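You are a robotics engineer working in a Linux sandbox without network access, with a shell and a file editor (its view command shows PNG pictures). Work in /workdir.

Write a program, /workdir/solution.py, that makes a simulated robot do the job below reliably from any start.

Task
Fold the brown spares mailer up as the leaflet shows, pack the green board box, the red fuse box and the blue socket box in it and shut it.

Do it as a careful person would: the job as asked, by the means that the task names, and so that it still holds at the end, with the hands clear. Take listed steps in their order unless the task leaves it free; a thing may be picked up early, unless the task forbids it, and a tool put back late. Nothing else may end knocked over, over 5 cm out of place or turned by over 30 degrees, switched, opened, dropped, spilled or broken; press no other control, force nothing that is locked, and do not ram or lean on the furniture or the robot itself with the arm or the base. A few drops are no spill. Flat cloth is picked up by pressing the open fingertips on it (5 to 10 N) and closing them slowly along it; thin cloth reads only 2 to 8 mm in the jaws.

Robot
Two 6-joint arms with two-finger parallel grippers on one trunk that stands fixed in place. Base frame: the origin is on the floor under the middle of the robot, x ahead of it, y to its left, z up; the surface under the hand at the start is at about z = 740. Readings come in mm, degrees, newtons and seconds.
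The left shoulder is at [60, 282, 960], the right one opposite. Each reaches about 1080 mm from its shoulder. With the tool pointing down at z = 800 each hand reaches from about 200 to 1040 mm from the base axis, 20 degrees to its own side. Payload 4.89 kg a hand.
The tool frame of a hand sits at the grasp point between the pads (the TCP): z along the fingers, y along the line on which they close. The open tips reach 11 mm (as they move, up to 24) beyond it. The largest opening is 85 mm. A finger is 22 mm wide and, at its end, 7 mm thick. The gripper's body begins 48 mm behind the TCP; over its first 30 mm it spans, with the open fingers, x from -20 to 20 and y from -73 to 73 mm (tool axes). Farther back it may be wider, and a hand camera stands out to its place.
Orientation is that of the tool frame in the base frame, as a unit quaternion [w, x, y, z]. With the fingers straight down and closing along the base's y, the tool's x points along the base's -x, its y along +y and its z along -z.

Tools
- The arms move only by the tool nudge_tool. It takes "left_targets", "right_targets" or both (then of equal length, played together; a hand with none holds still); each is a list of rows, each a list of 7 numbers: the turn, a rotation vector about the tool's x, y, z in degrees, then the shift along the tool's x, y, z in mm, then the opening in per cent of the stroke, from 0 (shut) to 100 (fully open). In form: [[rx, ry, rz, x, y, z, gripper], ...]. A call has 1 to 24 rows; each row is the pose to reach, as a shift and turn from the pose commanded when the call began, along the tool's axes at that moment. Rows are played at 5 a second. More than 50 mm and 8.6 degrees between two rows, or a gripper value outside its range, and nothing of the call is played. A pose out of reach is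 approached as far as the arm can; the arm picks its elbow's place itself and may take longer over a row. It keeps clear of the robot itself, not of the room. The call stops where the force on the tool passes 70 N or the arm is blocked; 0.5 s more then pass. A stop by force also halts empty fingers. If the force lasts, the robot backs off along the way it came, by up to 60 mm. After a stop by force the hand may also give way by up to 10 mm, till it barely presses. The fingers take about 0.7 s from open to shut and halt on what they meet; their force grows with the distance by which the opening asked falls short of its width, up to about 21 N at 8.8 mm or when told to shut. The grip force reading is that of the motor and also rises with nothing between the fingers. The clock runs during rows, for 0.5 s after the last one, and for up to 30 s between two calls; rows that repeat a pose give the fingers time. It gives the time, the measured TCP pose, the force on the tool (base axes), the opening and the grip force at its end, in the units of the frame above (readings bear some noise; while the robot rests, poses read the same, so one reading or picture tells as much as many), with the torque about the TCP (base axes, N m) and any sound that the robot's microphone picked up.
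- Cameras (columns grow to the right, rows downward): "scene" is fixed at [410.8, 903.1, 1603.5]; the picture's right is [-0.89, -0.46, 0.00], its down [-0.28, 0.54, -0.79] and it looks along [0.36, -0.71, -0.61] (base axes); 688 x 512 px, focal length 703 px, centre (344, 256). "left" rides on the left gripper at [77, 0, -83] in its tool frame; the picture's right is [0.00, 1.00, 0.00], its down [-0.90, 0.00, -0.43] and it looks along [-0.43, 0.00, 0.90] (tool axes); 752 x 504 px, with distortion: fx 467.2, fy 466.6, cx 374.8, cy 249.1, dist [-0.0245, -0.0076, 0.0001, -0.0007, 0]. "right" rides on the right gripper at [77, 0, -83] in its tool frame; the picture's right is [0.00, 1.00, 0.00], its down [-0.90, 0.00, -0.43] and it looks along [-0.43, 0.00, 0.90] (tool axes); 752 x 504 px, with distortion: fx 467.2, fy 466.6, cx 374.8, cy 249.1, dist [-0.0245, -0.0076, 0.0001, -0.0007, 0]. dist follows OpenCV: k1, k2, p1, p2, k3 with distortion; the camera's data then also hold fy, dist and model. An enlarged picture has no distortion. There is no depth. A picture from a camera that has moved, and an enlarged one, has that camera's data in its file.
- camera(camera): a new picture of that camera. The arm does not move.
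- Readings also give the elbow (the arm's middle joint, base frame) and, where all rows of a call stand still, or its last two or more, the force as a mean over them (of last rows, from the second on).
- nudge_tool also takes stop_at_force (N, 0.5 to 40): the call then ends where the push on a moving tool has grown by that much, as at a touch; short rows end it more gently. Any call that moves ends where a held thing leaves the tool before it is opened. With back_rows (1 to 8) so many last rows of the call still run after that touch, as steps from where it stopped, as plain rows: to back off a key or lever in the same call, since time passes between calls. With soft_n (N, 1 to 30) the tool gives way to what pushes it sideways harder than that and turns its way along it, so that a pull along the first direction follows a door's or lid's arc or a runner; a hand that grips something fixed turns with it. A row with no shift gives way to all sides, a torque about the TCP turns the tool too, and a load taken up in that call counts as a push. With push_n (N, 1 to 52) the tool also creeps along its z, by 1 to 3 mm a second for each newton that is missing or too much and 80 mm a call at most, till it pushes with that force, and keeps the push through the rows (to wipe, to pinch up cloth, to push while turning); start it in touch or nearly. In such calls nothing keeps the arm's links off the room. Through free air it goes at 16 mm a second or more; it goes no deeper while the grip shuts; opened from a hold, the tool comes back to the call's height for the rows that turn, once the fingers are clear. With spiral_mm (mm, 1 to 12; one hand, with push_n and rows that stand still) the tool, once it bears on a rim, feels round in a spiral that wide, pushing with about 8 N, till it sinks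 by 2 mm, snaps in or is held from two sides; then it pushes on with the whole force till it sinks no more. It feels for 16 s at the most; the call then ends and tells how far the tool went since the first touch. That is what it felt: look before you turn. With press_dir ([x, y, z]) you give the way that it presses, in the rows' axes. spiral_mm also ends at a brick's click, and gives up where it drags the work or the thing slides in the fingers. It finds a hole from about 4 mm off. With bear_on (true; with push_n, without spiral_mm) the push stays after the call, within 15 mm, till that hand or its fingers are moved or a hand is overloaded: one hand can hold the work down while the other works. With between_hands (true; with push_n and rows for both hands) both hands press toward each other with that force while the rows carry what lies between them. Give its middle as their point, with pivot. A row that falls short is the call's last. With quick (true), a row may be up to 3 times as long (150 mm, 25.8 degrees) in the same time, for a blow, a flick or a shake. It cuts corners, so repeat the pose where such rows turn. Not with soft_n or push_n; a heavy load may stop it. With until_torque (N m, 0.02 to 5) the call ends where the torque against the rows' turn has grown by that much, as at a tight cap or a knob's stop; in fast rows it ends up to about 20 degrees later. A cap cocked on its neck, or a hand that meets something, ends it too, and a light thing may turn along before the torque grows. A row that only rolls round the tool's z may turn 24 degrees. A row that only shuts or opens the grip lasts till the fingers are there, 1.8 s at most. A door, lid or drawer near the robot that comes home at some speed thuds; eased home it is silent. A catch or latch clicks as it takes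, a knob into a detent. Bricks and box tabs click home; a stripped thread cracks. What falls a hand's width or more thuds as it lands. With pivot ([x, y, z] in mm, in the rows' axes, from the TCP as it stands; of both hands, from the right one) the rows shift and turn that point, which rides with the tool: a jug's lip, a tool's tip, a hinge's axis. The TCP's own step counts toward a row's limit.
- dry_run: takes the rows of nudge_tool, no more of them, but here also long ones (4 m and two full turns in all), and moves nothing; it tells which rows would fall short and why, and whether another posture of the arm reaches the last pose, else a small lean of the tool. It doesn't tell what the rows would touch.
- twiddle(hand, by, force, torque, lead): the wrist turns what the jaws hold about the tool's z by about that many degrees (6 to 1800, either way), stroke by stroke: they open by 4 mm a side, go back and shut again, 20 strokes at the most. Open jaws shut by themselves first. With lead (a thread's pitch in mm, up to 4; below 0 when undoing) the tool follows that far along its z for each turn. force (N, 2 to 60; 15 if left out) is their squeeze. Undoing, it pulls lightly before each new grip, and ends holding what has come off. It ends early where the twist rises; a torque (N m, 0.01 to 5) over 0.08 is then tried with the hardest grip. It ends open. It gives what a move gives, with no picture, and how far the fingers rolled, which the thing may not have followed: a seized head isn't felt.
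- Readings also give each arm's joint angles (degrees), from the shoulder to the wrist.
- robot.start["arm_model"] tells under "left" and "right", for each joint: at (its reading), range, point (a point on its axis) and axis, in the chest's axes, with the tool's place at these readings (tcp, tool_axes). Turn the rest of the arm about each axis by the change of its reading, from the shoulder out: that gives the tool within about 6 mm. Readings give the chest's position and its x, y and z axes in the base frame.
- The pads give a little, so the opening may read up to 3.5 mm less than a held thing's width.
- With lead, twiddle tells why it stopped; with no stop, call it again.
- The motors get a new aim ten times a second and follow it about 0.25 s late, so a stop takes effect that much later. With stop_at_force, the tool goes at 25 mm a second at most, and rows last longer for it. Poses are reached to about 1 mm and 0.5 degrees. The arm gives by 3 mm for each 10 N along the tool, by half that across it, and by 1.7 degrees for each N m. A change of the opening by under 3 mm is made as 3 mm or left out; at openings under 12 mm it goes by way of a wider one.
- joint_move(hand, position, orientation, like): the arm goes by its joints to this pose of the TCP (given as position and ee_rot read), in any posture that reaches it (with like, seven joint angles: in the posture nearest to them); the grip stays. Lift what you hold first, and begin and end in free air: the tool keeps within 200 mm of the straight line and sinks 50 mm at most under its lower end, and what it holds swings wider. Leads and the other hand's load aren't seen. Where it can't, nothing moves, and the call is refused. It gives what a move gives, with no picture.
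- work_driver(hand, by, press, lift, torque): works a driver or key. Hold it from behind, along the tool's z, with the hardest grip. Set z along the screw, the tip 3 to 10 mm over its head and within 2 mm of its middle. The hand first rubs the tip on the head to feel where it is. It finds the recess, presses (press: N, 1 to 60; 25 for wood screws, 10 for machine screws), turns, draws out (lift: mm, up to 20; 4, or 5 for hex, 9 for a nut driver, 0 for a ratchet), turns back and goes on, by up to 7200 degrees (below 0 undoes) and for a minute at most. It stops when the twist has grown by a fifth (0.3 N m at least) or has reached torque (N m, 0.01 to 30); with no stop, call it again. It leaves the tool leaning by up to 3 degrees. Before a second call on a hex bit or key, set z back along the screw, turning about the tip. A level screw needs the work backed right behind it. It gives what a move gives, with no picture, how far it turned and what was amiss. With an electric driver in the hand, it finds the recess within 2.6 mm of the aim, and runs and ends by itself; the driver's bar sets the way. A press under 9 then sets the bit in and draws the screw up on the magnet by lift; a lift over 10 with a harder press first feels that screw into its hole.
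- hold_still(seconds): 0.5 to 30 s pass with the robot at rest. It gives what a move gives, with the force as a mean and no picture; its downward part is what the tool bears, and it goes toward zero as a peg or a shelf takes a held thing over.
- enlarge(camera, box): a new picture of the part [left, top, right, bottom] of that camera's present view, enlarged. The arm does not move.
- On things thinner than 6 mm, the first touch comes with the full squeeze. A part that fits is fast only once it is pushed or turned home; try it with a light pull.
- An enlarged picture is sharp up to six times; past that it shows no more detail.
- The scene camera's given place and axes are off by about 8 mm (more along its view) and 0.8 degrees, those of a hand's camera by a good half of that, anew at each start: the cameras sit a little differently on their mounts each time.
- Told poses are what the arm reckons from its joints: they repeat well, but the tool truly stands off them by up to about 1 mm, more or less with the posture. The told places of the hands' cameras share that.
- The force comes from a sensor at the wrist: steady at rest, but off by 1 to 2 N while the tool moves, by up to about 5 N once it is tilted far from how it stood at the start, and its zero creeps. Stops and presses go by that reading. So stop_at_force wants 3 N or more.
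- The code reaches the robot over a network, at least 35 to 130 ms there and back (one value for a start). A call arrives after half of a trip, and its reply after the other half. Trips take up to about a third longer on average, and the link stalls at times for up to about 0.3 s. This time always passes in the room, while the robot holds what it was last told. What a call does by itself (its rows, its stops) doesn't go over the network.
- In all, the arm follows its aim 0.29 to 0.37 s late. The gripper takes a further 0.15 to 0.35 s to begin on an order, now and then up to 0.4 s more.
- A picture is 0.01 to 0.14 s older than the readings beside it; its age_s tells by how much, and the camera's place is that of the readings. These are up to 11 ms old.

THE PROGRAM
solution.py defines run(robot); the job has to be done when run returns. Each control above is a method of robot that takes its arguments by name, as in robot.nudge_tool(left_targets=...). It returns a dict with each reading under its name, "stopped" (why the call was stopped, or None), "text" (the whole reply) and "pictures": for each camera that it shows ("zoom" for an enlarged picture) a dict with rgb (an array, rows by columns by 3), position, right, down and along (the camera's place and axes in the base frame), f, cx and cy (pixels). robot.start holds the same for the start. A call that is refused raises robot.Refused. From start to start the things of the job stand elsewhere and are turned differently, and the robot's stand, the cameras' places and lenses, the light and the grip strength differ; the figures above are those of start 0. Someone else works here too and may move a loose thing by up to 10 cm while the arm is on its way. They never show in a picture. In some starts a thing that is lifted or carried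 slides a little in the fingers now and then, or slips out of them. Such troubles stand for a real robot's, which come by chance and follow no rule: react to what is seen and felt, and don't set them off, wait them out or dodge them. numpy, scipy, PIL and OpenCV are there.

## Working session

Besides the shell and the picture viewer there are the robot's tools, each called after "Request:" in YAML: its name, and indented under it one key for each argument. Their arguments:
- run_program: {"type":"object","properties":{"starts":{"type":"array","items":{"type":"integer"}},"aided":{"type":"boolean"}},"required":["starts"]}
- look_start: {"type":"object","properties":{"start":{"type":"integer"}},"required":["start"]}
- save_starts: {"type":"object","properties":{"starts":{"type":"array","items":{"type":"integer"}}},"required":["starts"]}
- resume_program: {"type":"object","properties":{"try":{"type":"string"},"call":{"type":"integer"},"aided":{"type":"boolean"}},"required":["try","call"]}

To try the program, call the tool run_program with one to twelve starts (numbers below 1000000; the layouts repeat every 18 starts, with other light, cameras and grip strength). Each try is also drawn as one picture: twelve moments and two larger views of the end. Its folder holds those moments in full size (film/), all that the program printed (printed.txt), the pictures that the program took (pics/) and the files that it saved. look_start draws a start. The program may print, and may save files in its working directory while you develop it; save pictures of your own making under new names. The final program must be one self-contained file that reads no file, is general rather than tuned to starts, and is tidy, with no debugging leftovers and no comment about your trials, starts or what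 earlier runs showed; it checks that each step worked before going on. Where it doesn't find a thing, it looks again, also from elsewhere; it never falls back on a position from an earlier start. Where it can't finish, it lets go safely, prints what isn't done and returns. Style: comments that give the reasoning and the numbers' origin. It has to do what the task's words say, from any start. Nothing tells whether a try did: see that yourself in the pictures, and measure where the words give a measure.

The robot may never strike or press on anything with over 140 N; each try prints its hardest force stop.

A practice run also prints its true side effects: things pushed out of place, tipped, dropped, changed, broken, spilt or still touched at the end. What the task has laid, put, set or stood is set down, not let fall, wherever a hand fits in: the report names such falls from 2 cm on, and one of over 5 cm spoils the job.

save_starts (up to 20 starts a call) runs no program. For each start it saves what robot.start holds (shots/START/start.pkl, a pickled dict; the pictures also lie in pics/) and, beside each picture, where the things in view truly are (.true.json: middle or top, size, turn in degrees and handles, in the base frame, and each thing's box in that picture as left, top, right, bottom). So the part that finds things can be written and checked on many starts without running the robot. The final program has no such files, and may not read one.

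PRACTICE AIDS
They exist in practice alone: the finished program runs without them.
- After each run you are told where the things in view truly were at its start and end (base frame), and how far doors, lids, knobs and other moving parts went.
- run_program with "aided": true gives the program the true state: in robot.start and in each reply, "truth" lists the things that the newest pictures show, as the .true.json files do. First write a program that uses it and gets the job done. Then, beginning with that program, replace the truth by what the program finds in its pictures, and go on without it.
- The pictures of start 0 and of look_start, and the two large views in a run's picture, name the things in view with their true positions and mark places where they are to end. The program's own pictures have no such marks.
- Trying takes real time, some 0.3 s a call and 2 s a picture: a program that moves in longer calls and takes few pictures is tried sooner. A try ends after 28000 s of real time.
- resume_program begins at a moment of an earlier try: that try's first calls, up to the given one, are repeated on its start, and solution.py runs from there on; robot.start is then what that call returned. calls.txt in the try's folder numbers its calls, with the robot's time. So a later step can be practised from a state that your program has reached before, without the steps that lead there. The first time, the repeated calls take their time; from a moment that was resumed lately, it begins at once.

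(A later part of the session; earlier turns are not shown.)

```bash
cd /workdir; sed -n 1,380p dev/p4_job.py
```

```text
# ------------------------------------------------------------------- the job

ROBOT = Frame(0, 0, -90)             # the robot's own place, with Y ahead as in the mailer's frame
ARM_BASE = {-1: np.array([60, 420]), 1: np.array([60, -420])}
EASY_REACH = 840                     # from there; a hand pointing down gets to about 900 mm
CARRY = 26                           # a carried box clears a lying one (16 mm) and no more

# Where each box goes, the side it is gripped across (along X) and how far the hand leans to
# the front to pass the lid.  All stay clear of where the wings and the tuck come down.
Slot = namedtuple("Slot", "x y span tilt")
SLOTS = {GREEN: Slot(-38, 0, 46, 6), RED: Slot(36, -25, 50, 0), BLUE: Slot(36, 20, 55, 14)}
Grip = namedtuple("Grip", "side turn span tilt")


def grip_pose(frame, grip):
    """Jaws across the frame's X with the tips' lower corner 4 mm over the box's foot."""
    return frame.pose((0, 10 * sind(grip.tilt), 4 + 11 * sind(grip.tilt)),
                      (0, sind(grip.tilt), -cosd(grip.tilt)), FRONT, grip.span)


def viewpoint(frame, side, bearing=90, pitch=42, distance=420, target=(0, 20, 50)):
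    """Hand pose whose camera sees the target from that bearing (0 is the front) and that
    far off the vertical.  The camera is tilted by 25.5 degrees on the hand; 5 degrees
    more keep the target clear of the fingers at the picture's bottom."""
    out = np.array([side * sind(bearing), -cosd(bearing), 0])
    tilt = pitch + 5 - 25.5
    axes = frame.pose(target, -out * sind(tilt) + np.multiply(DOWN, cosd(tilt)), out).axes
    camera = frame.world(target + distance * (out * sind(pitch) - np.multiply(DOWN, cosd(pitch))))
    return Pose(camera - axes @ (77, 0, -83), axes, OPEN)


def resting(side):
    """Out of the other hand's way."""
    return ROBOT.pose((side * 400, 520, 290), DOWN, FRONT, OPEN)


def span(first, last, step):
    """From first to last, both included, in steps of about that size."""
    return np.linspace(first, last, max(2, round(abs(last - first) / step) + 1))


def distance_to(outline, point):
    return -cv2.pointPolygonTest(np.array(outline, np.float32), tuple(map(float, point[:2])), True)


def lid_finger(frame, side, x, y, z):
    """A shut hand that leans far out to its side, to get under the lid."""
    return frame.pose((side * x, y, z), lean(side, 55))


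def flap_push(angle, radius, gap):
    """Fingertip place behind a flap: (along its flat position, toward where it folds).
    The leaning tip, 22 by 13 mm, covers 11 mm of the one way and 5 mm of the other."""
    behind = np.array([sind(angle), -cosd(angle)])
    return radius * np.array([cosd(angle), sind(angle)]) + behind * (CARD / 2 + gap + abs(behind) @ (5, 11))


class Job:
    def __init__(self, robot):
        self.hands = Hands(robot)
        self.move = self.hands.move
        self.box = None              # the mailer's frame
        self.angles = {}             # its creases; flat where not named
        self.edge = None             # the bench's front edge
        self.station = None          # where the mailer is folded
        self.places = {}             # each item's frame when last seen
        self.lifter = -1             # the side whose hand lifts the lid

    # ---------------------------------------------------------------- looking

    def views(self, poses):
        self.move({side: [pose] for side, pose in poses.items()})
        return [self.hands.view(side) for side in poses]

    def survey_views(self, ahead=600, aside=200):
        return self.views({s: ROBOT.pose((s * aside, ahead, 330), DOWN, FRONT, OPEN) for s in SIDES})

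    def survey(self):
        """Finds the blank and the bench's edge.  Seen from the front and from both sides,
        the blank's known outline also tells how the cameras truly sit on the hands."""
        mounts = list(self.hands.mounts.values())
        for ahead, aside in ((600, 200), (540, 160), (640, 300)):
            for mount in mounts:
                mount[:] = 0
            views = self.survey_views(ahead, aside)
            box, _, fit = find_mailer(views, {}, mounts=mounts)
            if fit < 0.7:
                continue
            x, y, _ = ROBOT.local(box.world((0, BALANCE_Y, 0)))
            for bearing in (90, 35):
                views += self.views({s: viewpoint(ROBOT, s, bearing, target=(x, min(y, 760), 50)) for s in SIDES})
            self.box, _, fit = find_mailer(views, {}, box, mounts=mounts)
            self.edge = find_bench_edge(views, self.box.world((0, BALANCE_Y, 0)))
            if fit > 0.85 and self.edge:
                break
        else:
            raise GiveUp("the flat mailer or the bench's edge is not to be found")
        self.places = {item: find_item(views, item) for item in ITEMS}

        # Both arms work best straight ahead, and no nearer than 580 mm.
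        def awkwardness(frame):
            return abs(frame.y) + 3 * max(0, 580 - math.hypot(frame.x, frame.y))
        self.station = min((self.edge.moved(x, 15) for x in range(-600, 600, 10)), key=awkwardness)

    def look(self, loose=()):
        """Measures the mailer's place and the loose creases.  From the sides, front and
        back wall stand out against the bench; ears and wings mostly against other card."""
        walls = [name for name in loose if name in ("front", "back", "lid")]
        flaps = [name for name in loose if name not in ("front", "back")]
        for bearing, distance in ((90, 420), (65, 480), (40, 480)):
            views = self.views({s: viewpoint(self.station, s, bearing, distance=distance) for s in SIDES})
            for guess in (self.box, None):
                box, angles, fit = find_mailer(views, self.angles, guess, walls)
                if fit > 0.7:
                    angles.update({name: flap_angle(views, box, angles, name) for name in flaps})
                    self.box, self.angles = box, angles
                    return views
        raise GiveUp("the mailer is not to be found in the shape that it should have")

    def achieve(self, what, step, loose, done, tries=3):
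        """Does a step and looks at the result, until that is good."""
        for _ in range(tries):
            try:
                step()
            except Blocked:
                self.hands.let_go()
            self.look(loose)
            if done():
                return
        raise GiveUp(what)

    # ------------------------------------------------- the blank to the edge

    def drag_frames(self):
        """The blank's way: first to the edge, and only there round, clear of what stands behind.
        On the spot the tips would slip on it; it turns easily while it slides, in small circles."""
        start, end = (f.world((0, BALANCE_Y, 0)) for f in (self.box, self.station))
        swing = wrap(self.station.yaw - self.box.yaw)
        laps = 1 + int(abs(swing) / 25)
        way = [(*(start + (end - start) * part)[:2], self.box.yaw) for part in span(0, 1, 0.1)]
        for phase in span(0, 360 * laps, 30):
            middle = self.station.world((15 * sind(phase), BALANCE_Y + 15 - 15 * cosd(phase), 0))
            way.append((*middle[:2], self.box.yaw + swing * phase / (360 * laps)))
        return [Frame(*middle).moved(0, -BALANCE_Y) for middle in way]

    def drag_blank(self):
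        """Card grips a fingertip better than it does the bench, so two tips steer it."""
        frames = self.drag_frames()
        middle = self.box.world((0, BALANCE_Y, 0))
        side = -1 if middle[1] + self.station.y > 60 else 1
        # The tips stand 50 mm from their middle, and both need bench under them.
        middle += self.edge.axes[:, 1] * max(0, 62 - self.edge.local(middle)[1])
        spot = self.box.local(middle)[:2]
        # The wrist starts turned back by half the swing.
        twist = wrap(self.station.yaw - wrap(self.station.yaw - self.box.yaw) / 2 - self.box.yaw)

        def tips(frame, height):
            return frame.moved(*spot, twist).pose((0, 0, height), DOWN, FRONT, OPEN)

        watch = viewpoint(ROBOT, -side, 60, distance=520, target=ROBOT.local(middle))
        self.move({side: [tips(self.box, 200)], -side: [resting(-side)]})
        self.move({side: [tips(self.box, 25)], -side: [watch]})
        self.move({side: [tips(self.box, 0)]}, step=3, touch=5)
        # Had someone moved the blank meanwhile, this way could lead it off the bench.
        pinned, _, fit = find_mailer([self.hands.view(-side)], {}, self.box)
        self.move({-side: [resting(-side)]})
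        if fit > 0.5 and np.linalg.norm(pinned.origin - self.box.origin) < 15:
            self.move({side: [tips(self.box, -3)]}, step=3)
            self.move({side: [tips(frame, -3) for frame in frames]}, step=10)
            self.box = self.station
        self.move({side: [tips(self.box, 30), tips(self.box, 200)]})

    def at_station(self):
        x, y, _ = self.station.local(self.box.origin)
        return abs(x) < 25 and abs(y) < 5 and abs(wrap(self.box.yaw - self.station.yaw)) < 2

    def place_blank(self):
        self.achieve("the blank does not slide to the bench's edge", self.drag_blank, (), self.at_station, tries=7)
        views = self.survey_views()
        self.places = {item: find_item(views, item) for item in ITEMS}
        self.clear_bench(fetch=True)

    # ------------------------------------------------------- front and back

    def press(self, side, x, y, z):
        """A shut hand that leans out to its side; aimed below the card it presses with about 30 N."""
        return self.box.pose((side * x, y, z), lean(side, 45))

    def fold_back(self):
        """The lid serves as the back wall's lever."""
        lifter, holder = self.lifter, -self.lifter

        def under(x, y, z):
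            return lid_finger(self.box, lifter, x, y, z)

        def behind(angle, x=None):
            x = x or np.interp(angle, (20, 70), (60, 40))
            return under(x, WALL_Y + 190 * cosd(angle), CARD / 2 + 190 * sind(angle))

        def swing(first, last):
            self.move({lifter: [behind(angle) for angle in span(first, last, 5)]})

        if self.angles.get("back", 0) < 15:
            # Pressing the overhanging front tips the tuck up, and a finger slips under it.
            self.move({holder: [self.press(holder, 25, -100, z) for z in (60, 15)],
                       lifter: [under(120, 249, 120), under(110, 249, 14)]})
            self.move({holder: [self.press(holder, 25, -100, -13)]}, step=4)
            self.move({lifter: [under(60, 249, 14)]}, step=10)
            self.move({holder: [self.press(holder, 25, -100, 25)]}, step=5)
            # Held down close to it, the back crease is the one that breaks.
            self.move({holder: [self.press(holder, 10, 5, 30)]})
            self.move({holder: [self.press(holder, 10, 5, -6)]}, step=5)
            swing(10, 70)
            swing(70, 25)
            self.move({holder: [self.press(holder, 10, 5, 25)]})
        else:
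            self.move({lifter: [raised(behind(25, 200), 120), behind(8, 200), behind(8)]})
        # The lid now sweeps over the floor, so the other hand holds a side panel.
        self.move({holder: [self.press(holder, 150, 5, 25)]})
        self.move({holder: [self.press(holder, 150, 5, -8)]}, step=5)
        swing(25, 145)
        self.hands.wait(12)
        swing(145, 65)
        self.move({lifter: [under(200, 170, 200), under(220, -40, 240)],
                   holder: [self.press(holder, 150, 5, 40), self.press(holder, 200, -40, 160)]})
        self.angles["back"] = 80

    def fold_front(self):
        """The wall overhangs the bench, so a fingertip gets under it."""
        pusher, holder = -1, 1

        def swung(swing, y, z, x=15):
            # The place is that of the tip's upper corner; the tip measures 22 by 13 mm.
            heading = turn((0, 0, pusher), swing)
            corner = heading @ (pusher * 6.5, 11 * cosd(45), 11 * sind(45))
            return self.box.pose((pusher * x, y, z) - corner, heading @ (0, 1, -1), heading @ FRONT)

        # The wrist swings out to its side as far as it must to clear the robot's body.
        swing = next((swing for swing in (0, 15, 30) if self.hands.reaches(
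            pusher, [swung(swing, -140, 100, 120), swung(swing, -150, -22)])), 40)
        push = partial(swung, swing)

        def behind(angle):
            return push(-WALL_Y - 48 * cosd(angle) - CARD / 2 * sind(angle),
                        48 * sind(angle) + CARD / 2 * (1 - cosd(angle)))

        self.move({holder: [self.press(holder, 130, -5, 130), self.press(holder, 20, 5, 40)],
                   pusher: [push(-140, 100, 120), push(-140, -12)]})
        self.move({holder: [self.press(holder, 20, 5, -8)]}, step=5)
        self.move({pusher: [push(-105, -12)] + [behind(angle) for angle in span(0, 140, 10)]}, step=10)
        self.hands.wait(9)
        self.move({pusher: [behind(angle) for angle in span(140, 60, 10)] + [push(-120, 80)]}, step=10)
        self.move({holder: [self.press(holder, 20, 5, 100), self.press(holder, 130, -30, 180)],
                   pusher: [push(-130, 140, 100)]})
        self.angles["front"] = 80

    def raise_walls(self):
        self.achieve("the back wall does not stay up", self.fold_back, ["back"],
                     lambda: self.angles["back"] > 72)
        self.achieve("the front wall does not stay up", self.fold_front, ["back", "front"],
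                     lambda: self.angles["front"] > 72)

    # ------------------------------------------------------------------ ears

    def fold_ear(self, side, end):
        """Sweeps the back (end 1) or front (end -1) ear in.  The front wall is held upright."""
        wall, tilt = (self.angles["back"], 58) if end > 0 else (90, 50)

        def behind(angle, gap=0, radius=None, out=0, up=0):
            radius = radius or np.interp(angle, (40, 80, 140), (35, 30, 40))
            height = np.interp(angle, (0, 100), (28, 22))
            x, inward = flap_push(angle, radius, gap)
            # At the back the wrist swings forward, to pass under the lid's wing.
            bearing = np.interp(angle, (40, 110), (0, 20 if end > 0 else 0))
            heading = turn((0, 0, -side), bearing)
            return self.box.pose((side * (EAR_X + x + out), end * (WALL_Y + height * cosd(wall) - inward * sind(wall)),
                                  CARD / 2 + height * sind(wall) + inward * cosd(wall) + up),
                                 heading @ lean(side, tilt), heading @ FRONT)

        self.move({side: [behind(0, 14, out=70, up=60), behind(0, 14, out=35, up=10), behind(0, 14)]})
        self.move({side: [behind(angle) for angle in span(0, 155, 10)]}, step=10)
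        self.hands.wait(5)
        self.move({side: [behind(angle, radius=40) for angle in span(155, 70, 15)]
                   + [behind(70, radius=45, out=50, up=30)]}, step=12)
        self.angles["back ear" if end > 0 else "front ear", side] = 88

    def fold_ears(self, side):
        """The other hand pinches the front wall.  That also lets it set the mailer where
        the side panels' front corners overhang the bench well."""
        holder = -side

        def pinch(y, width):
            return self.box.pose((holder * 25, y, 25), lean(holder, 30), (holder, 0, 0), width)

        around = -WALL_Y - 25 * cosd(self.angles["front"])
        self.move({holder: [backed(pinch(around, 50), 90), pinch(around, 50)]})
        self.move({holder: [pinch(-WALL_Y, 0)] * 5}, step=5)
        self.fold_ear(side, 1)
        self.fold_ear(side, -1)
        self.box = self.station.moved(self.station.local(self.box.origin)[0], -5)
        self.move({holder: [pinch(-WALL_Y, 0)]}, step=3)
        self.move({holder: [pinch(-WALL_Y, 50)] * 3 + [pinch(around, 50), backed(pinch(around, 50), 100)],
                   side: [raised(self.hands.aims[side], 80)]})

    def turn_ears_in(self):
        for side in (1, -1):
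            ears = [("front ear", side), ("back ear", side)]
            self.achieve("the ears do not stay in", lambda: self.fold_ears(side), ["back", "front", *ears],
                         lambda: all(self.angles[ear] > 70 for ear in ears))

    # ------------------------------------------------------------ side walls

    def ear_pinch(self, side, height, width=0):
        """Pinch over the gap between a side's ears, with the pads' middle (18.5 mm behind the
        tips) at that height.  The hand leans to the front to pass the lid's wing."""
        along = np.array([0, sind(35), -cosd(35)])
        return self.box.pose((side * EAR_X, 0, height) + 18.5 * along, along, FRONT, width)

    def hold_ears(self, side):
        """Pinching both ears of a side and drawing them down pulls front and back wall upright.
        Leaning out, these would lift the other side's ears against the wall to be rolled over
        them; leaning in, they would jam it.  The back ear stays with the pads and gains
        1.12 degrees a mm; the front one slips toward them and gains 0.62."""
        start = 46
        around = self.ear_pinch(side, start, 40)
        self.move({side: [backed(around, 90), backed(around, 50)]})
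        self.move({side: [around] + [jaws(around, 0)] * 4}, step=15)
        if not CARD - 2 < self.hands.pose(side).width < 3 * CARD:
            raise GiveUp("the ears are not between the fingers")

        def drawn():
            return top - self.hands.pose(side).tcp[2]

        # The arm gives before the ears slip between the pads, so the hand's own way counts.
        top, depth = self.hands.pose(side).tcp[2], 0
        wanted = min((88 - self.angles["front"]) / 0.62, (88 - self.angles["back"]) / 1.12)
        while drawn() < wanted - 1 and depth < wanted + 18:
            depth += max(2, 0.6 * (wanted - drawn()))
            self.move({side: [self.ear_pinch(side, start - depth)]}, step=2)
        self.move({side: [self.ear_pinch(side, start - drawn() - 6)]}, step=3)
        self.box = self.box.moved(0, 4)             # the slanting pull carries the mailer back

    def wall_pinch(self, side, height, width=0):
        return self.box.pose((side * 89.6, -8, height), DOWN, FRONT, width)

    def roll_side(self, side):
        """Lifts the side panel, rolls it over the ears and ends pinching the double wall."""
        def inner_tip(x, y, z, tilt=45, width=0):
            # The place is that of the inner finger's tip.
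            outward = np.array([side * cosd(tilt), 0, -sind(tilt)])
            return self.box.pose((side * x, y, z) + outward * width / 2, lean(side, tilt), FRONT, width)

        def lifting(angle):
            # The panel must swing as one, else the inner crease breaks first.  Up to 45 degrees
            # its end (129 mm out) rides on the finger's back; then the tip pushes, 99 mm out.
            if angle <= 45:
                radius, gap, shift = 129, CARD / 2, np.array([-12, 0, -30.4])
            else:
                radius, gap, shift = 99, CARD / 2 + np.interp(angle, (45, 70), (13, 6)), 0
            return inner_tip(*shift + np.array([SIDE_X + radius * cosd(angle) + gap * sind(angle),
                                                np.interp(angle, (30, 80), (-47, -8)),
                                                CARD / 2 + radius * sind(angle) - gap * cosd(angle)]))

        entry = inner_tip(210, -47, -38)
        self.move({side: [raised(backed(entry, 90), 60)]})
        self.move({side: [backed(entry, 90), entry]}, step=20)
        self.move({side: [lifting(angle) for angle in span(0, 90, 5)]}, step=15)
        # The jaws open into a V: the outer finger keeps the outer wall up while the inner
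        # one rolls the rest over, follows it down and closes on it near its lower edge.
        roll = ((88, 100, 35, 20), (78, 97, 25, 40), (68, 90, 15, 50), (61, 80, 5, 55), (62, 68, 0, 55))
        self.move({side: [inner_tip(x, -8, z, tilt, width) for x, z, tilt, width in roll]}, step=6)
        for x, z, width in ((64, 56, 48), (63, 44, 42), (62, 30, 36), (63, 16, 33)):
            self.move({side: [inner_tip(x, -8, z, 0, width)] * 2}, step=5)
        # Here the outer of the two top creases is bent most.  Once that has set, the inner
        # one is the stronger spring and presses the tabs down.
        self.hands.wait(10)
        self.hands.heard = ""
        for x, z, width in ((71, 16, 25), (79, 18, 17)):
```

```bash
cd /workdir; sed -n 380,721p dev/p4_job.py
```

```text
        for x, z, width in ((71, 16, 25), (79, 18, 17)):
            self.move({side: [inner_tip(x, -8, z, 0, width)] * 2}, step=5)
        self.angles.update({("outer", side): 90, ("top", side): 81, ("inner", side): 99})

    def click_in(self, side):
        """Drawing the shut pinch down the double wall drives its two tabs into their slots."""
        for _ in range(8):
            self.move({side: [self.wall_pinch(side, 22)] * 4}, step=2)
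            self.move({side: [self.wall_pinch(side, 2), self.wall_pinch(side, 11)]}, step=2)
            if self.hands.heard.count("click") >= 2:
                return
            self.move({side: [self.wall_pinch(side, 11, 25)] * 3 + [self.wall_pinch(side, 18, 17)]}, step=3)
        raise GiveUp(f"the {HAND[side]} wall's tabs do not click into their slots")

    def release(self, side):
        loose = jaws(self.hands.aims[side], 35)
        self.move({side: [loose] * 3 + [backed(loose, 100)]}, step=20)

    def lock_sides(self):
        self.hold_ears(1)
        self.roll_side(-1)
        self.click_in(-1)
        self.release(1)
        self.roll_side(1)
        self.click_in(1)
        self.release(-1)
        # The floor needs bench under all of it before things are set on it.
        self.box = self.box.moved(0, 55)
        self.move({1: [self.wall_pinch(1, 11)]}, step=5)
        self.release(1)
        self.angles.update(front=90, back=90)
        self.look()

    # ------------------------------------------------------------- the boxes

    def search(self, item):
        """Looks for a box all over the bench, from one place after another."""
        for ahead, aside in ((600, 200), (700, 340), (500, 340), (720, 130)):
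            place = find_item(self.survey_views(ahead, aside), item)
            if place:
                return place
        raise GiveUp(f"the {item.name} is not to be found")

    def side_for(self, place):
        return 1 if self.station.local(place.origin)[0] > 0 else -1

    def grips(self, item, spans, tilts):
        """Grips across these sides of the box that the hand reaches and has room for."""
        place = self.places[item]
        side = self.side_for(place)
        outward = math.degrees(math.atan2(*(place.origin[:2] - ARM_BASE[side])[::-1]))
        others = [corners(*item_slabs(other, frame))[:4, :2] for other, frame in self.places.items() if other != item]
        for tilt in tilts:
            grips = [Grip(side, 90 * k, item.size[k % 2], tilt) for k in range(4) if item.size[k % 2] in spans]
            # Best with the camera toward the arm's base: leaning that way adds to the reach.
            for grip in sorted(grips, key=lambda g: abs(wrap(place.yaw + g.turn + 90 - outward)))[:len(spans)]:
                frame = place.moved(0, 0, grip.turn)
                fingers = frame.world([(s * (grip.span / 2 + 14), 0, 0) for s in SIDES])
                pose = grip_pose(frame, grip)
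                if (all(distance_to(outline, finger) > 14 for outline in others for finger in fingers)
                        and self.hands.reaches(side, [backed(pose, 110), raised(pose, CARRY + 10), pose])):
                    yield grip

    def packing_grip(self, item):
        slot = SLOTS[item]
        return next(self.grips(item, [slot.span], [slot.tilt]), None)

    def beside(self, side, pose, height):
        """The pose shifted out to that side of the mailer, from where it is reached in a straight line."""
        x, y, _ = self.station.local(pose.tcp)
        return pose._replace(tcp=self.station.world((side * max(side * x, 290), y - 40, height)))

    def pick(self, item, grip):
        """Takes the box after a last look from above.  Returns its frame in the grip, or
        None if it is not where it was or not in the jaws."""
        side, place = grip.side, self.places[item]
        hover = jaws(backed(grip_pose(place.moved(0, 0, grip.turn), grip), 110), OPEN)
        self.move({s: [resting(s)] for s in SIDES})
        self.move({side: [self.beside(side, hover, 170), hover]})
        seen = find_item([self.hands.view(side)], item)
        if seen and np.linalg.norm(seen.origin - place.origin) < 20 and abs(wrap(seen.yaw - place.yaw, 180)) < 20:
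            frame = Frame(seen.x, seen.y, place.yaw + wrap(seen.yaw - place.yaw, 180) + grip.turn)
            pose = grip_pose(frame, grip)
            around = jaws(pose, min(grip.span + 16, OPEN))
            self.move({side: [backed(around, 35)]})
            if not self.move({side: [around]}, step=5, touch=6):
                self.move({side: [jaws(pose, grip.span - 10)] * 5})
                if abs(self.hands.pose(side).width - grip.span) < 5:
                    return frame
            self.move({side: [jaws(self.hands.aims[side], around.width)] * 3 + [hover]}, step=15)
        self.move({side: [self.beside(side, hover, 170), resting(side)]})
        self.places[item] = self.search(item)
        return None

    def carry(self, grip, poses, step=25):
        self.move({grip.side: [jaws(pose, grip.span - 10) for pose in poses]}, step=step, laden=True)

    def set_down(self, grip, pose):
        """Lowers the box toward that pose until it touches, and lets go."""
        side = grip.side
        if not self.move({side: [jaws(raised(pose, -7), grip.span - 10)]}, step=3, touch=4, laden=True):
            return False
        eased = jaws(self.hands.aims[side], grip.span + 8)
        self.move({side: [eased] * 4 + [backed(eased, 30)]}, step=10)
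        return True

    def free_room(self):
        """A function that tells how far a box would lie from all that is going to be swept:
        by the blank on its way, by the hands at the side walls and by the one under the lid."""
        zones = [rectangle(-280, 280, -120, 100), rectangle(-215, 215, 100, 160), rectangle(-150, 150, 100, 285),
                 rectangle(0, self.lifter * 250, 220, 280)]
        if not self.angles:
            zones += [self.station.local(corners(slab))[:len(slab.outline), :2]
                      for frame in self.drag_frames() for slab in mailer_slabs(frame, {})]
        half = 900
        free = np.ones((2 * half, 2 * half), np.uint8)
        for zone in zones:
            cv2.fillPoly(free, [np.round(np.add(zone, half)).astype(np.int32)], 0)
        distances = cv2.distanceTransform(free, cv2.DIST_L2, 5)

        def room(item, frame):
            slabs = item_slabs(item, frame)
            points = self.station.local(placed(slabs, *outline_points(slabs, 10)[:2]))
            return sample(distances, points[None, :, :2] + half).min()
        return room

    def park(self, item):
        """Moves a box to the nearest free place that is in easy reach.  One try."""
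        grip = next(self.grips(item, item.size[:2], (0, 20, 30, 40)), None)
        if grip is None:
            raise GiveUp(f"the {item.name} is out of reach")
        side, place, room = grip.side, self.places[item], self.free_room()
        others = [frame.origin for other, frame in self.places.items() if other != item]
        # Not much farther out than it lay or the hands work anyway: the bench may end there.
        farthest = max(380, abs(self.station.local(place.origin)[0]))
        spots = sorted((self.station.world((side * x, y, 0)) for x in span(200, farthest, 10) for y in span(60, 390, 10)),
                       key=lambda spot: np.linalg.norm(spot - place.origin))
        spot = next((spot for spot in spots if np.linalg.norm(spot[:2] - ARM_BASE[side]) < EASY_REACH
                     and all(np.linalg.norm(spot - other) > 95 for other in others)
                     and room(item, Frame(*spot[:2], place.yaw)) > 30), None)
        if spot is None:
            raise GiveUp(f"there is no room to put the {item.name} aside")
        frame = self.pick(item, grip)
        if frame:
            start, end = grip_pose(frame, grip), grip_pose(Frame(*spot[:2], frame.yaw), grip)
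            self.carry(grip, [raised(start, CARRY), raised(end, CARRY)], step=15)
            if not self.set_down(grip, end):
                self.carry(grip, [raised(end, CARRY), raised(start, CARRY)], step=15)
                self.set_down(grip, start)
                raise GiveUp(f"there is no bench where the {item.name} was to go")
            self.move({side: [backed(self.hands.aims[side], 80), resting(side)]})
            self.places[item] = Frame(*spot[:2], frame.yaw - grip.turn)

    def clear_bench(self, fetch=False):
        """Puts aside boxes that lie in the way and, with fetch, brings in those that lie far out."""
        self.places = {item: place or self.search(item) for item, place in self.places.items()}

        def in_the_way(item):
            return self.free_room()(item, self.places[item]) < 12

        def crowding(side):
            self.lifter = side
            return sum(map(in_the_way, ITEMS))

        lifters = [side for side in SIDES
                   if self.hands.reaches(side, [lid_finger(self.station, side, 130, 255, z) for z in (130, 10)])]
        self.lifter = min(lifters or SIDES, key=crowding)
        for item in sorted(ITEMS, key=lambda item: self.station.local(self.places[item].origin)[1]):
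            for _ in range(6):
                if not in_the_way(item) and (not fetch or self.packing_grip(item)):
                    break
                try:
                    self.park(item)
                except Blocked:
                    self.hands.let_go()
                    self.places[item] = self.search(item)
            else:
                raise GiveUp(f"the {item.name} cannot be put aside")

    def stow(self, item, grip, frame):
        """Carries the box low up to the mailer, lifts it over the side wall and sets it on the floor."""
        side, slot = grip.side, SLOTS[item]
        flat = grip_pose(self.box.moved(slot.x, slot.y), grip)
        # The hand is too wide to stand upright near a side wall, so it leans toward the
        # middle and sets the box on its edge; from there that tips flat by a few mm.
        tip = turn(self.box.axes[:, 1], -math.copysign(14, slot.x))
        foot = self.box.world((slot.x, slot.y, 0))
        rise = CARD + grip.span / 2 * sind(14)
        down = Pose(foot + tip @ (flat.tcp - foot) + (0, 0, rise), tip @ flat.axes, grip.span)
        lifted = raised(grip_pose(frame, grip), CARRY)
        outside = grip_pose(self.box.moved(side * 190, -30), grip)
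        self.carry(grip, [lifted], step=10)
        self.carry(grip, [self.beside(side, lifted, lifted.tcp[2] - BENCH_Z), raised(outside, CARRY)])
        self.carry(grip, [raised(outside, 78), raised(grip_pose(self.box.moved(slot.x, -15), grip), 78),
                          raised(down, 55)], step=20)
        self.carry(grip, [raised(down, 24)], step=10)
        if not self.set_down(grip, down):
            raise Blocked(f"the {item.name} does not touch down")
        self.move({side: [raised(self.hands.aims[side], 50), raised(outside, 150), resting(side)]})

    def look_inside(self):
        """Which boxes lie in the mailer, and where."""
        self.move({s: [resting(s)] for s in SIDES})
        above = self.box.pose((0, 10, 270), DOWN, FRONT, OPEN)
        self.move({1: [raised(above, 20), above]})
        view = self.hands.view(1)
        self.move({1: [raised(above, 20), resting(1)]})
        found = {item: find_item([view], item, CARD) for item in ITEMS}
        return {item: place for item, place in found.items()
                if place and np.all(abs(self.box.local(place.origin)[:2]) < (85, 52))}

    def try_packing(self, item):
        """One go at a box; True if it then lies in the mailer."""
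        grip = self.packing_grip(item)
        try:
            if grip is None:
                self.park(item)
                return False
            frame = self.pick(item, grip)
            if frame is None:
                return False
            self.stow(item, grip, frame)
        except Blocked:
            self.hands.let_go()
        self.look()
        if item in self.look_inside():
            return True
        self.places[item] = self.search(item)
        return False

    def pack(self):
        for item in ITEMS:
            if not any(self.try_packing(item) for _ in range(8)):
                raise GiveUp(f"the {item.name} does not get into the mailer")
            del self.places[item]

    # --------------------------------------------------------------- the lid

    def tuck_pinch(self, side, angle=0, width=0):
        """Pinch on the tuck of the upright lid, with the tuck bent forward by that angle."""
        outward = np.array([0, -sind(angle), cosd(angle)])
        return self.box.pose((side * 25, 55, WALL_TOP + LID_LENGTH) + 14 * outward, -outward, (side, 0, 0), width)

    def pinch_tuck(self, side):
        around = self.tuck_pinch(side, 0, 50)
        self.move({side: [backed(around, 90), backed(around, 50)]})
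        self.move({side: [around] + [self.tuck_pinch(side)] * 4}, step=15)

    def fold_wing(self, side):
        def behind(angle, gap=0, radius=38, out=0, up=0):
            x, inward = flap_push(angle, radius, gap)
            return self.box.pose((side * (WING_X + x + out), 55 - inward, 122 + up), lean(side, 58))

        self.move({side: [behind(0, 14, out=100, up=80)]})
        self.pinch_tuck(-side)
        self.move({side: [behind(0, 14, out=35, up=10), behind(0, 14)]})
        self.move({side: [behind(angle) for angle in span(0, 165, 10)]}, step=10)
        self.hands.wait(8)
        self.move({side: [behind(angle, radius=40) for angle in span(165, 70, 15)]
                   + [behind(70, radius=45, out=70, up=30)]}, step=12)
        self.release(-side)
        self.angles["wing", side] = 95

    def face_robot(self):
        """Wings and lid take all the reach of both arms, so on a bench that stands askew the
        mailer is slid back by its side wall, far enough to turn it square to the robot."""
        start = self.box
        end = Frame(*start.moved(0, 65).origin[:2], ROBOT.yaw)
        side = 1 if start.yaw < end.yaw else -1

        def pinch(frame, width=0):
            return frame.pose((side * 89.6, -8, 40), DOWN, FRONT, width)

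        self.move({side: [backed(pinch(start, 35), 90), backed(pinch(start, 35), 35)]})
        self.move({side: [pinch(start, 35)] + [pinch(start)] * 4}, step=10)
        self.move({side: [
            pinch(Frame(*(start.origin + (end.origin - start.origin) * min(2 * part, 1))[:2],
                        start.yaw + (end.yaw - start.yaw) * part)) for part in span(0, 1, 0.05)]}, step=5)
        self.release(side)
        self.box = self.station = end

    def turn_wings_in(self):
        def square():
            return abs(wrap(self.box.yaw - ROBOT.yaw)) < 15

        if not square():
            self.achieve("the mailer does not turn to face the robot", self.face_robot, (), square)
        for side in (1, -1):
            self.achieve("a wing does not stay in", lambda: self.fold_wing(side), [("wing", side)],
                         lambda: self.angles["wing", side] > 85)

    def shut_lid(self):
        """The right hand bends the tuck and steers it in; the left holds the mailer down."""
        outward = (1, 0, 0)
        hinge = np.array([20, 55, WALL_TOP])

        def on_wall(height):
            return self.box.pose((-99, 0, WALL_TOP - 1 + height), lean(-1, 25), (-1, 0, 0), 70)

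        def astride(front, height, width):
            return self.box.pose((20, front + width / 2, height), DOWN, outward, width)

        def vee(angle):
            # The jaws straddle the ridge: the front tip holds the tuck at 114 degrees, 35 mm
            # from its crease, the back tip lies on the lid.  From 38 degrees on they turn with it.
            lid = min(angle, 38)
            ridge = LID_LENGTH * np.array([-sind(lid), cosd(lid)])
            tuck = lid + 114
            front, height = ridge + (-35 * sind(tuck) - CARD / 2 * cosd(tuck), 35 * cosd(tuck) - CARD / 2 * sind(tuck))
            back = ridge[0] + (max(ridge[1] - height, 0) * sind(lid) + CARD / 2) / cosd(lid)
            swing = turn(outward, angle - lid)
            return self.box.pose(hinge + swing @ (0, (front + back) / 2, height), swing @ DOWN, outward, back - front)

        def on_lid(angle, width, tilt=0):
            # The back fingertip lies on the lid, 62 mm from the hinge.
            swing = turn(outward, tilt)
            tip = hinge + turn(outward, angle) @ (0, CARD / 2, 62) + swing @ (0, -width / 2, 0)
            return self.box.pose(tip, swing @ DOWN, outward, width)

        self.move({-1: [on_wall(60), on_wall(8)]})
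        self.move({-1: [on_wall(-8)]}, step=3)
        # The tuck is bent only to a right angle: its springing back keeps the lid shut.
        self.pinch_tuck(1)
        self.move({1: [self.tuck_pinch(1, angle) for angle in span(5, 90, 5)]})
        self.hands.wait(3)
        eased = self.tuck_pinch(1, 55, 25)
        self.move({1: [self.tuck_pinch(1, 90, 25)] * 3 + [eased, backed(eased, 70),
                       astride(15, 260, 60), astride(20, 215, 60)]})
        self.move({1: [astride(20, 190, 55), astride(17, 175, 52), astride(17, 163, 48), astride(19, 152, 42)]}, step=6)
        for angle in (10, 20, 30, 40, 48, 54, 58, 62, 67):
            self.move({1: [vee(angle - 3), vee(angle)]}, step=5)
        for pose in (on_lid(68, 48, 15), on_lid(70, 60), on_lid(78, 75), on_lid(86, 75), on_lid(90, 75)):
            self.move({1: [pose] * 2}, step=4)
        self.move({1: [raised(on_lid(90, 75), -3)]}, step=2)
        self.hands.wait(10)
        self.move({1: [raised(on_lid(90, 75), 15)]}, step=3)
        self.move({1: [raised(on_lid(90, 75), 150)], -1: [on_wall(150)]})
        self.hands.wait(5)
        self.angles.update(lid=90, tuck=90)

    def shut(self):
        self.achieve("the lid does not stay shut", self.shut_lid, ["lid"], lambda: self.angles["lid"] > 86, tries=1)
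```

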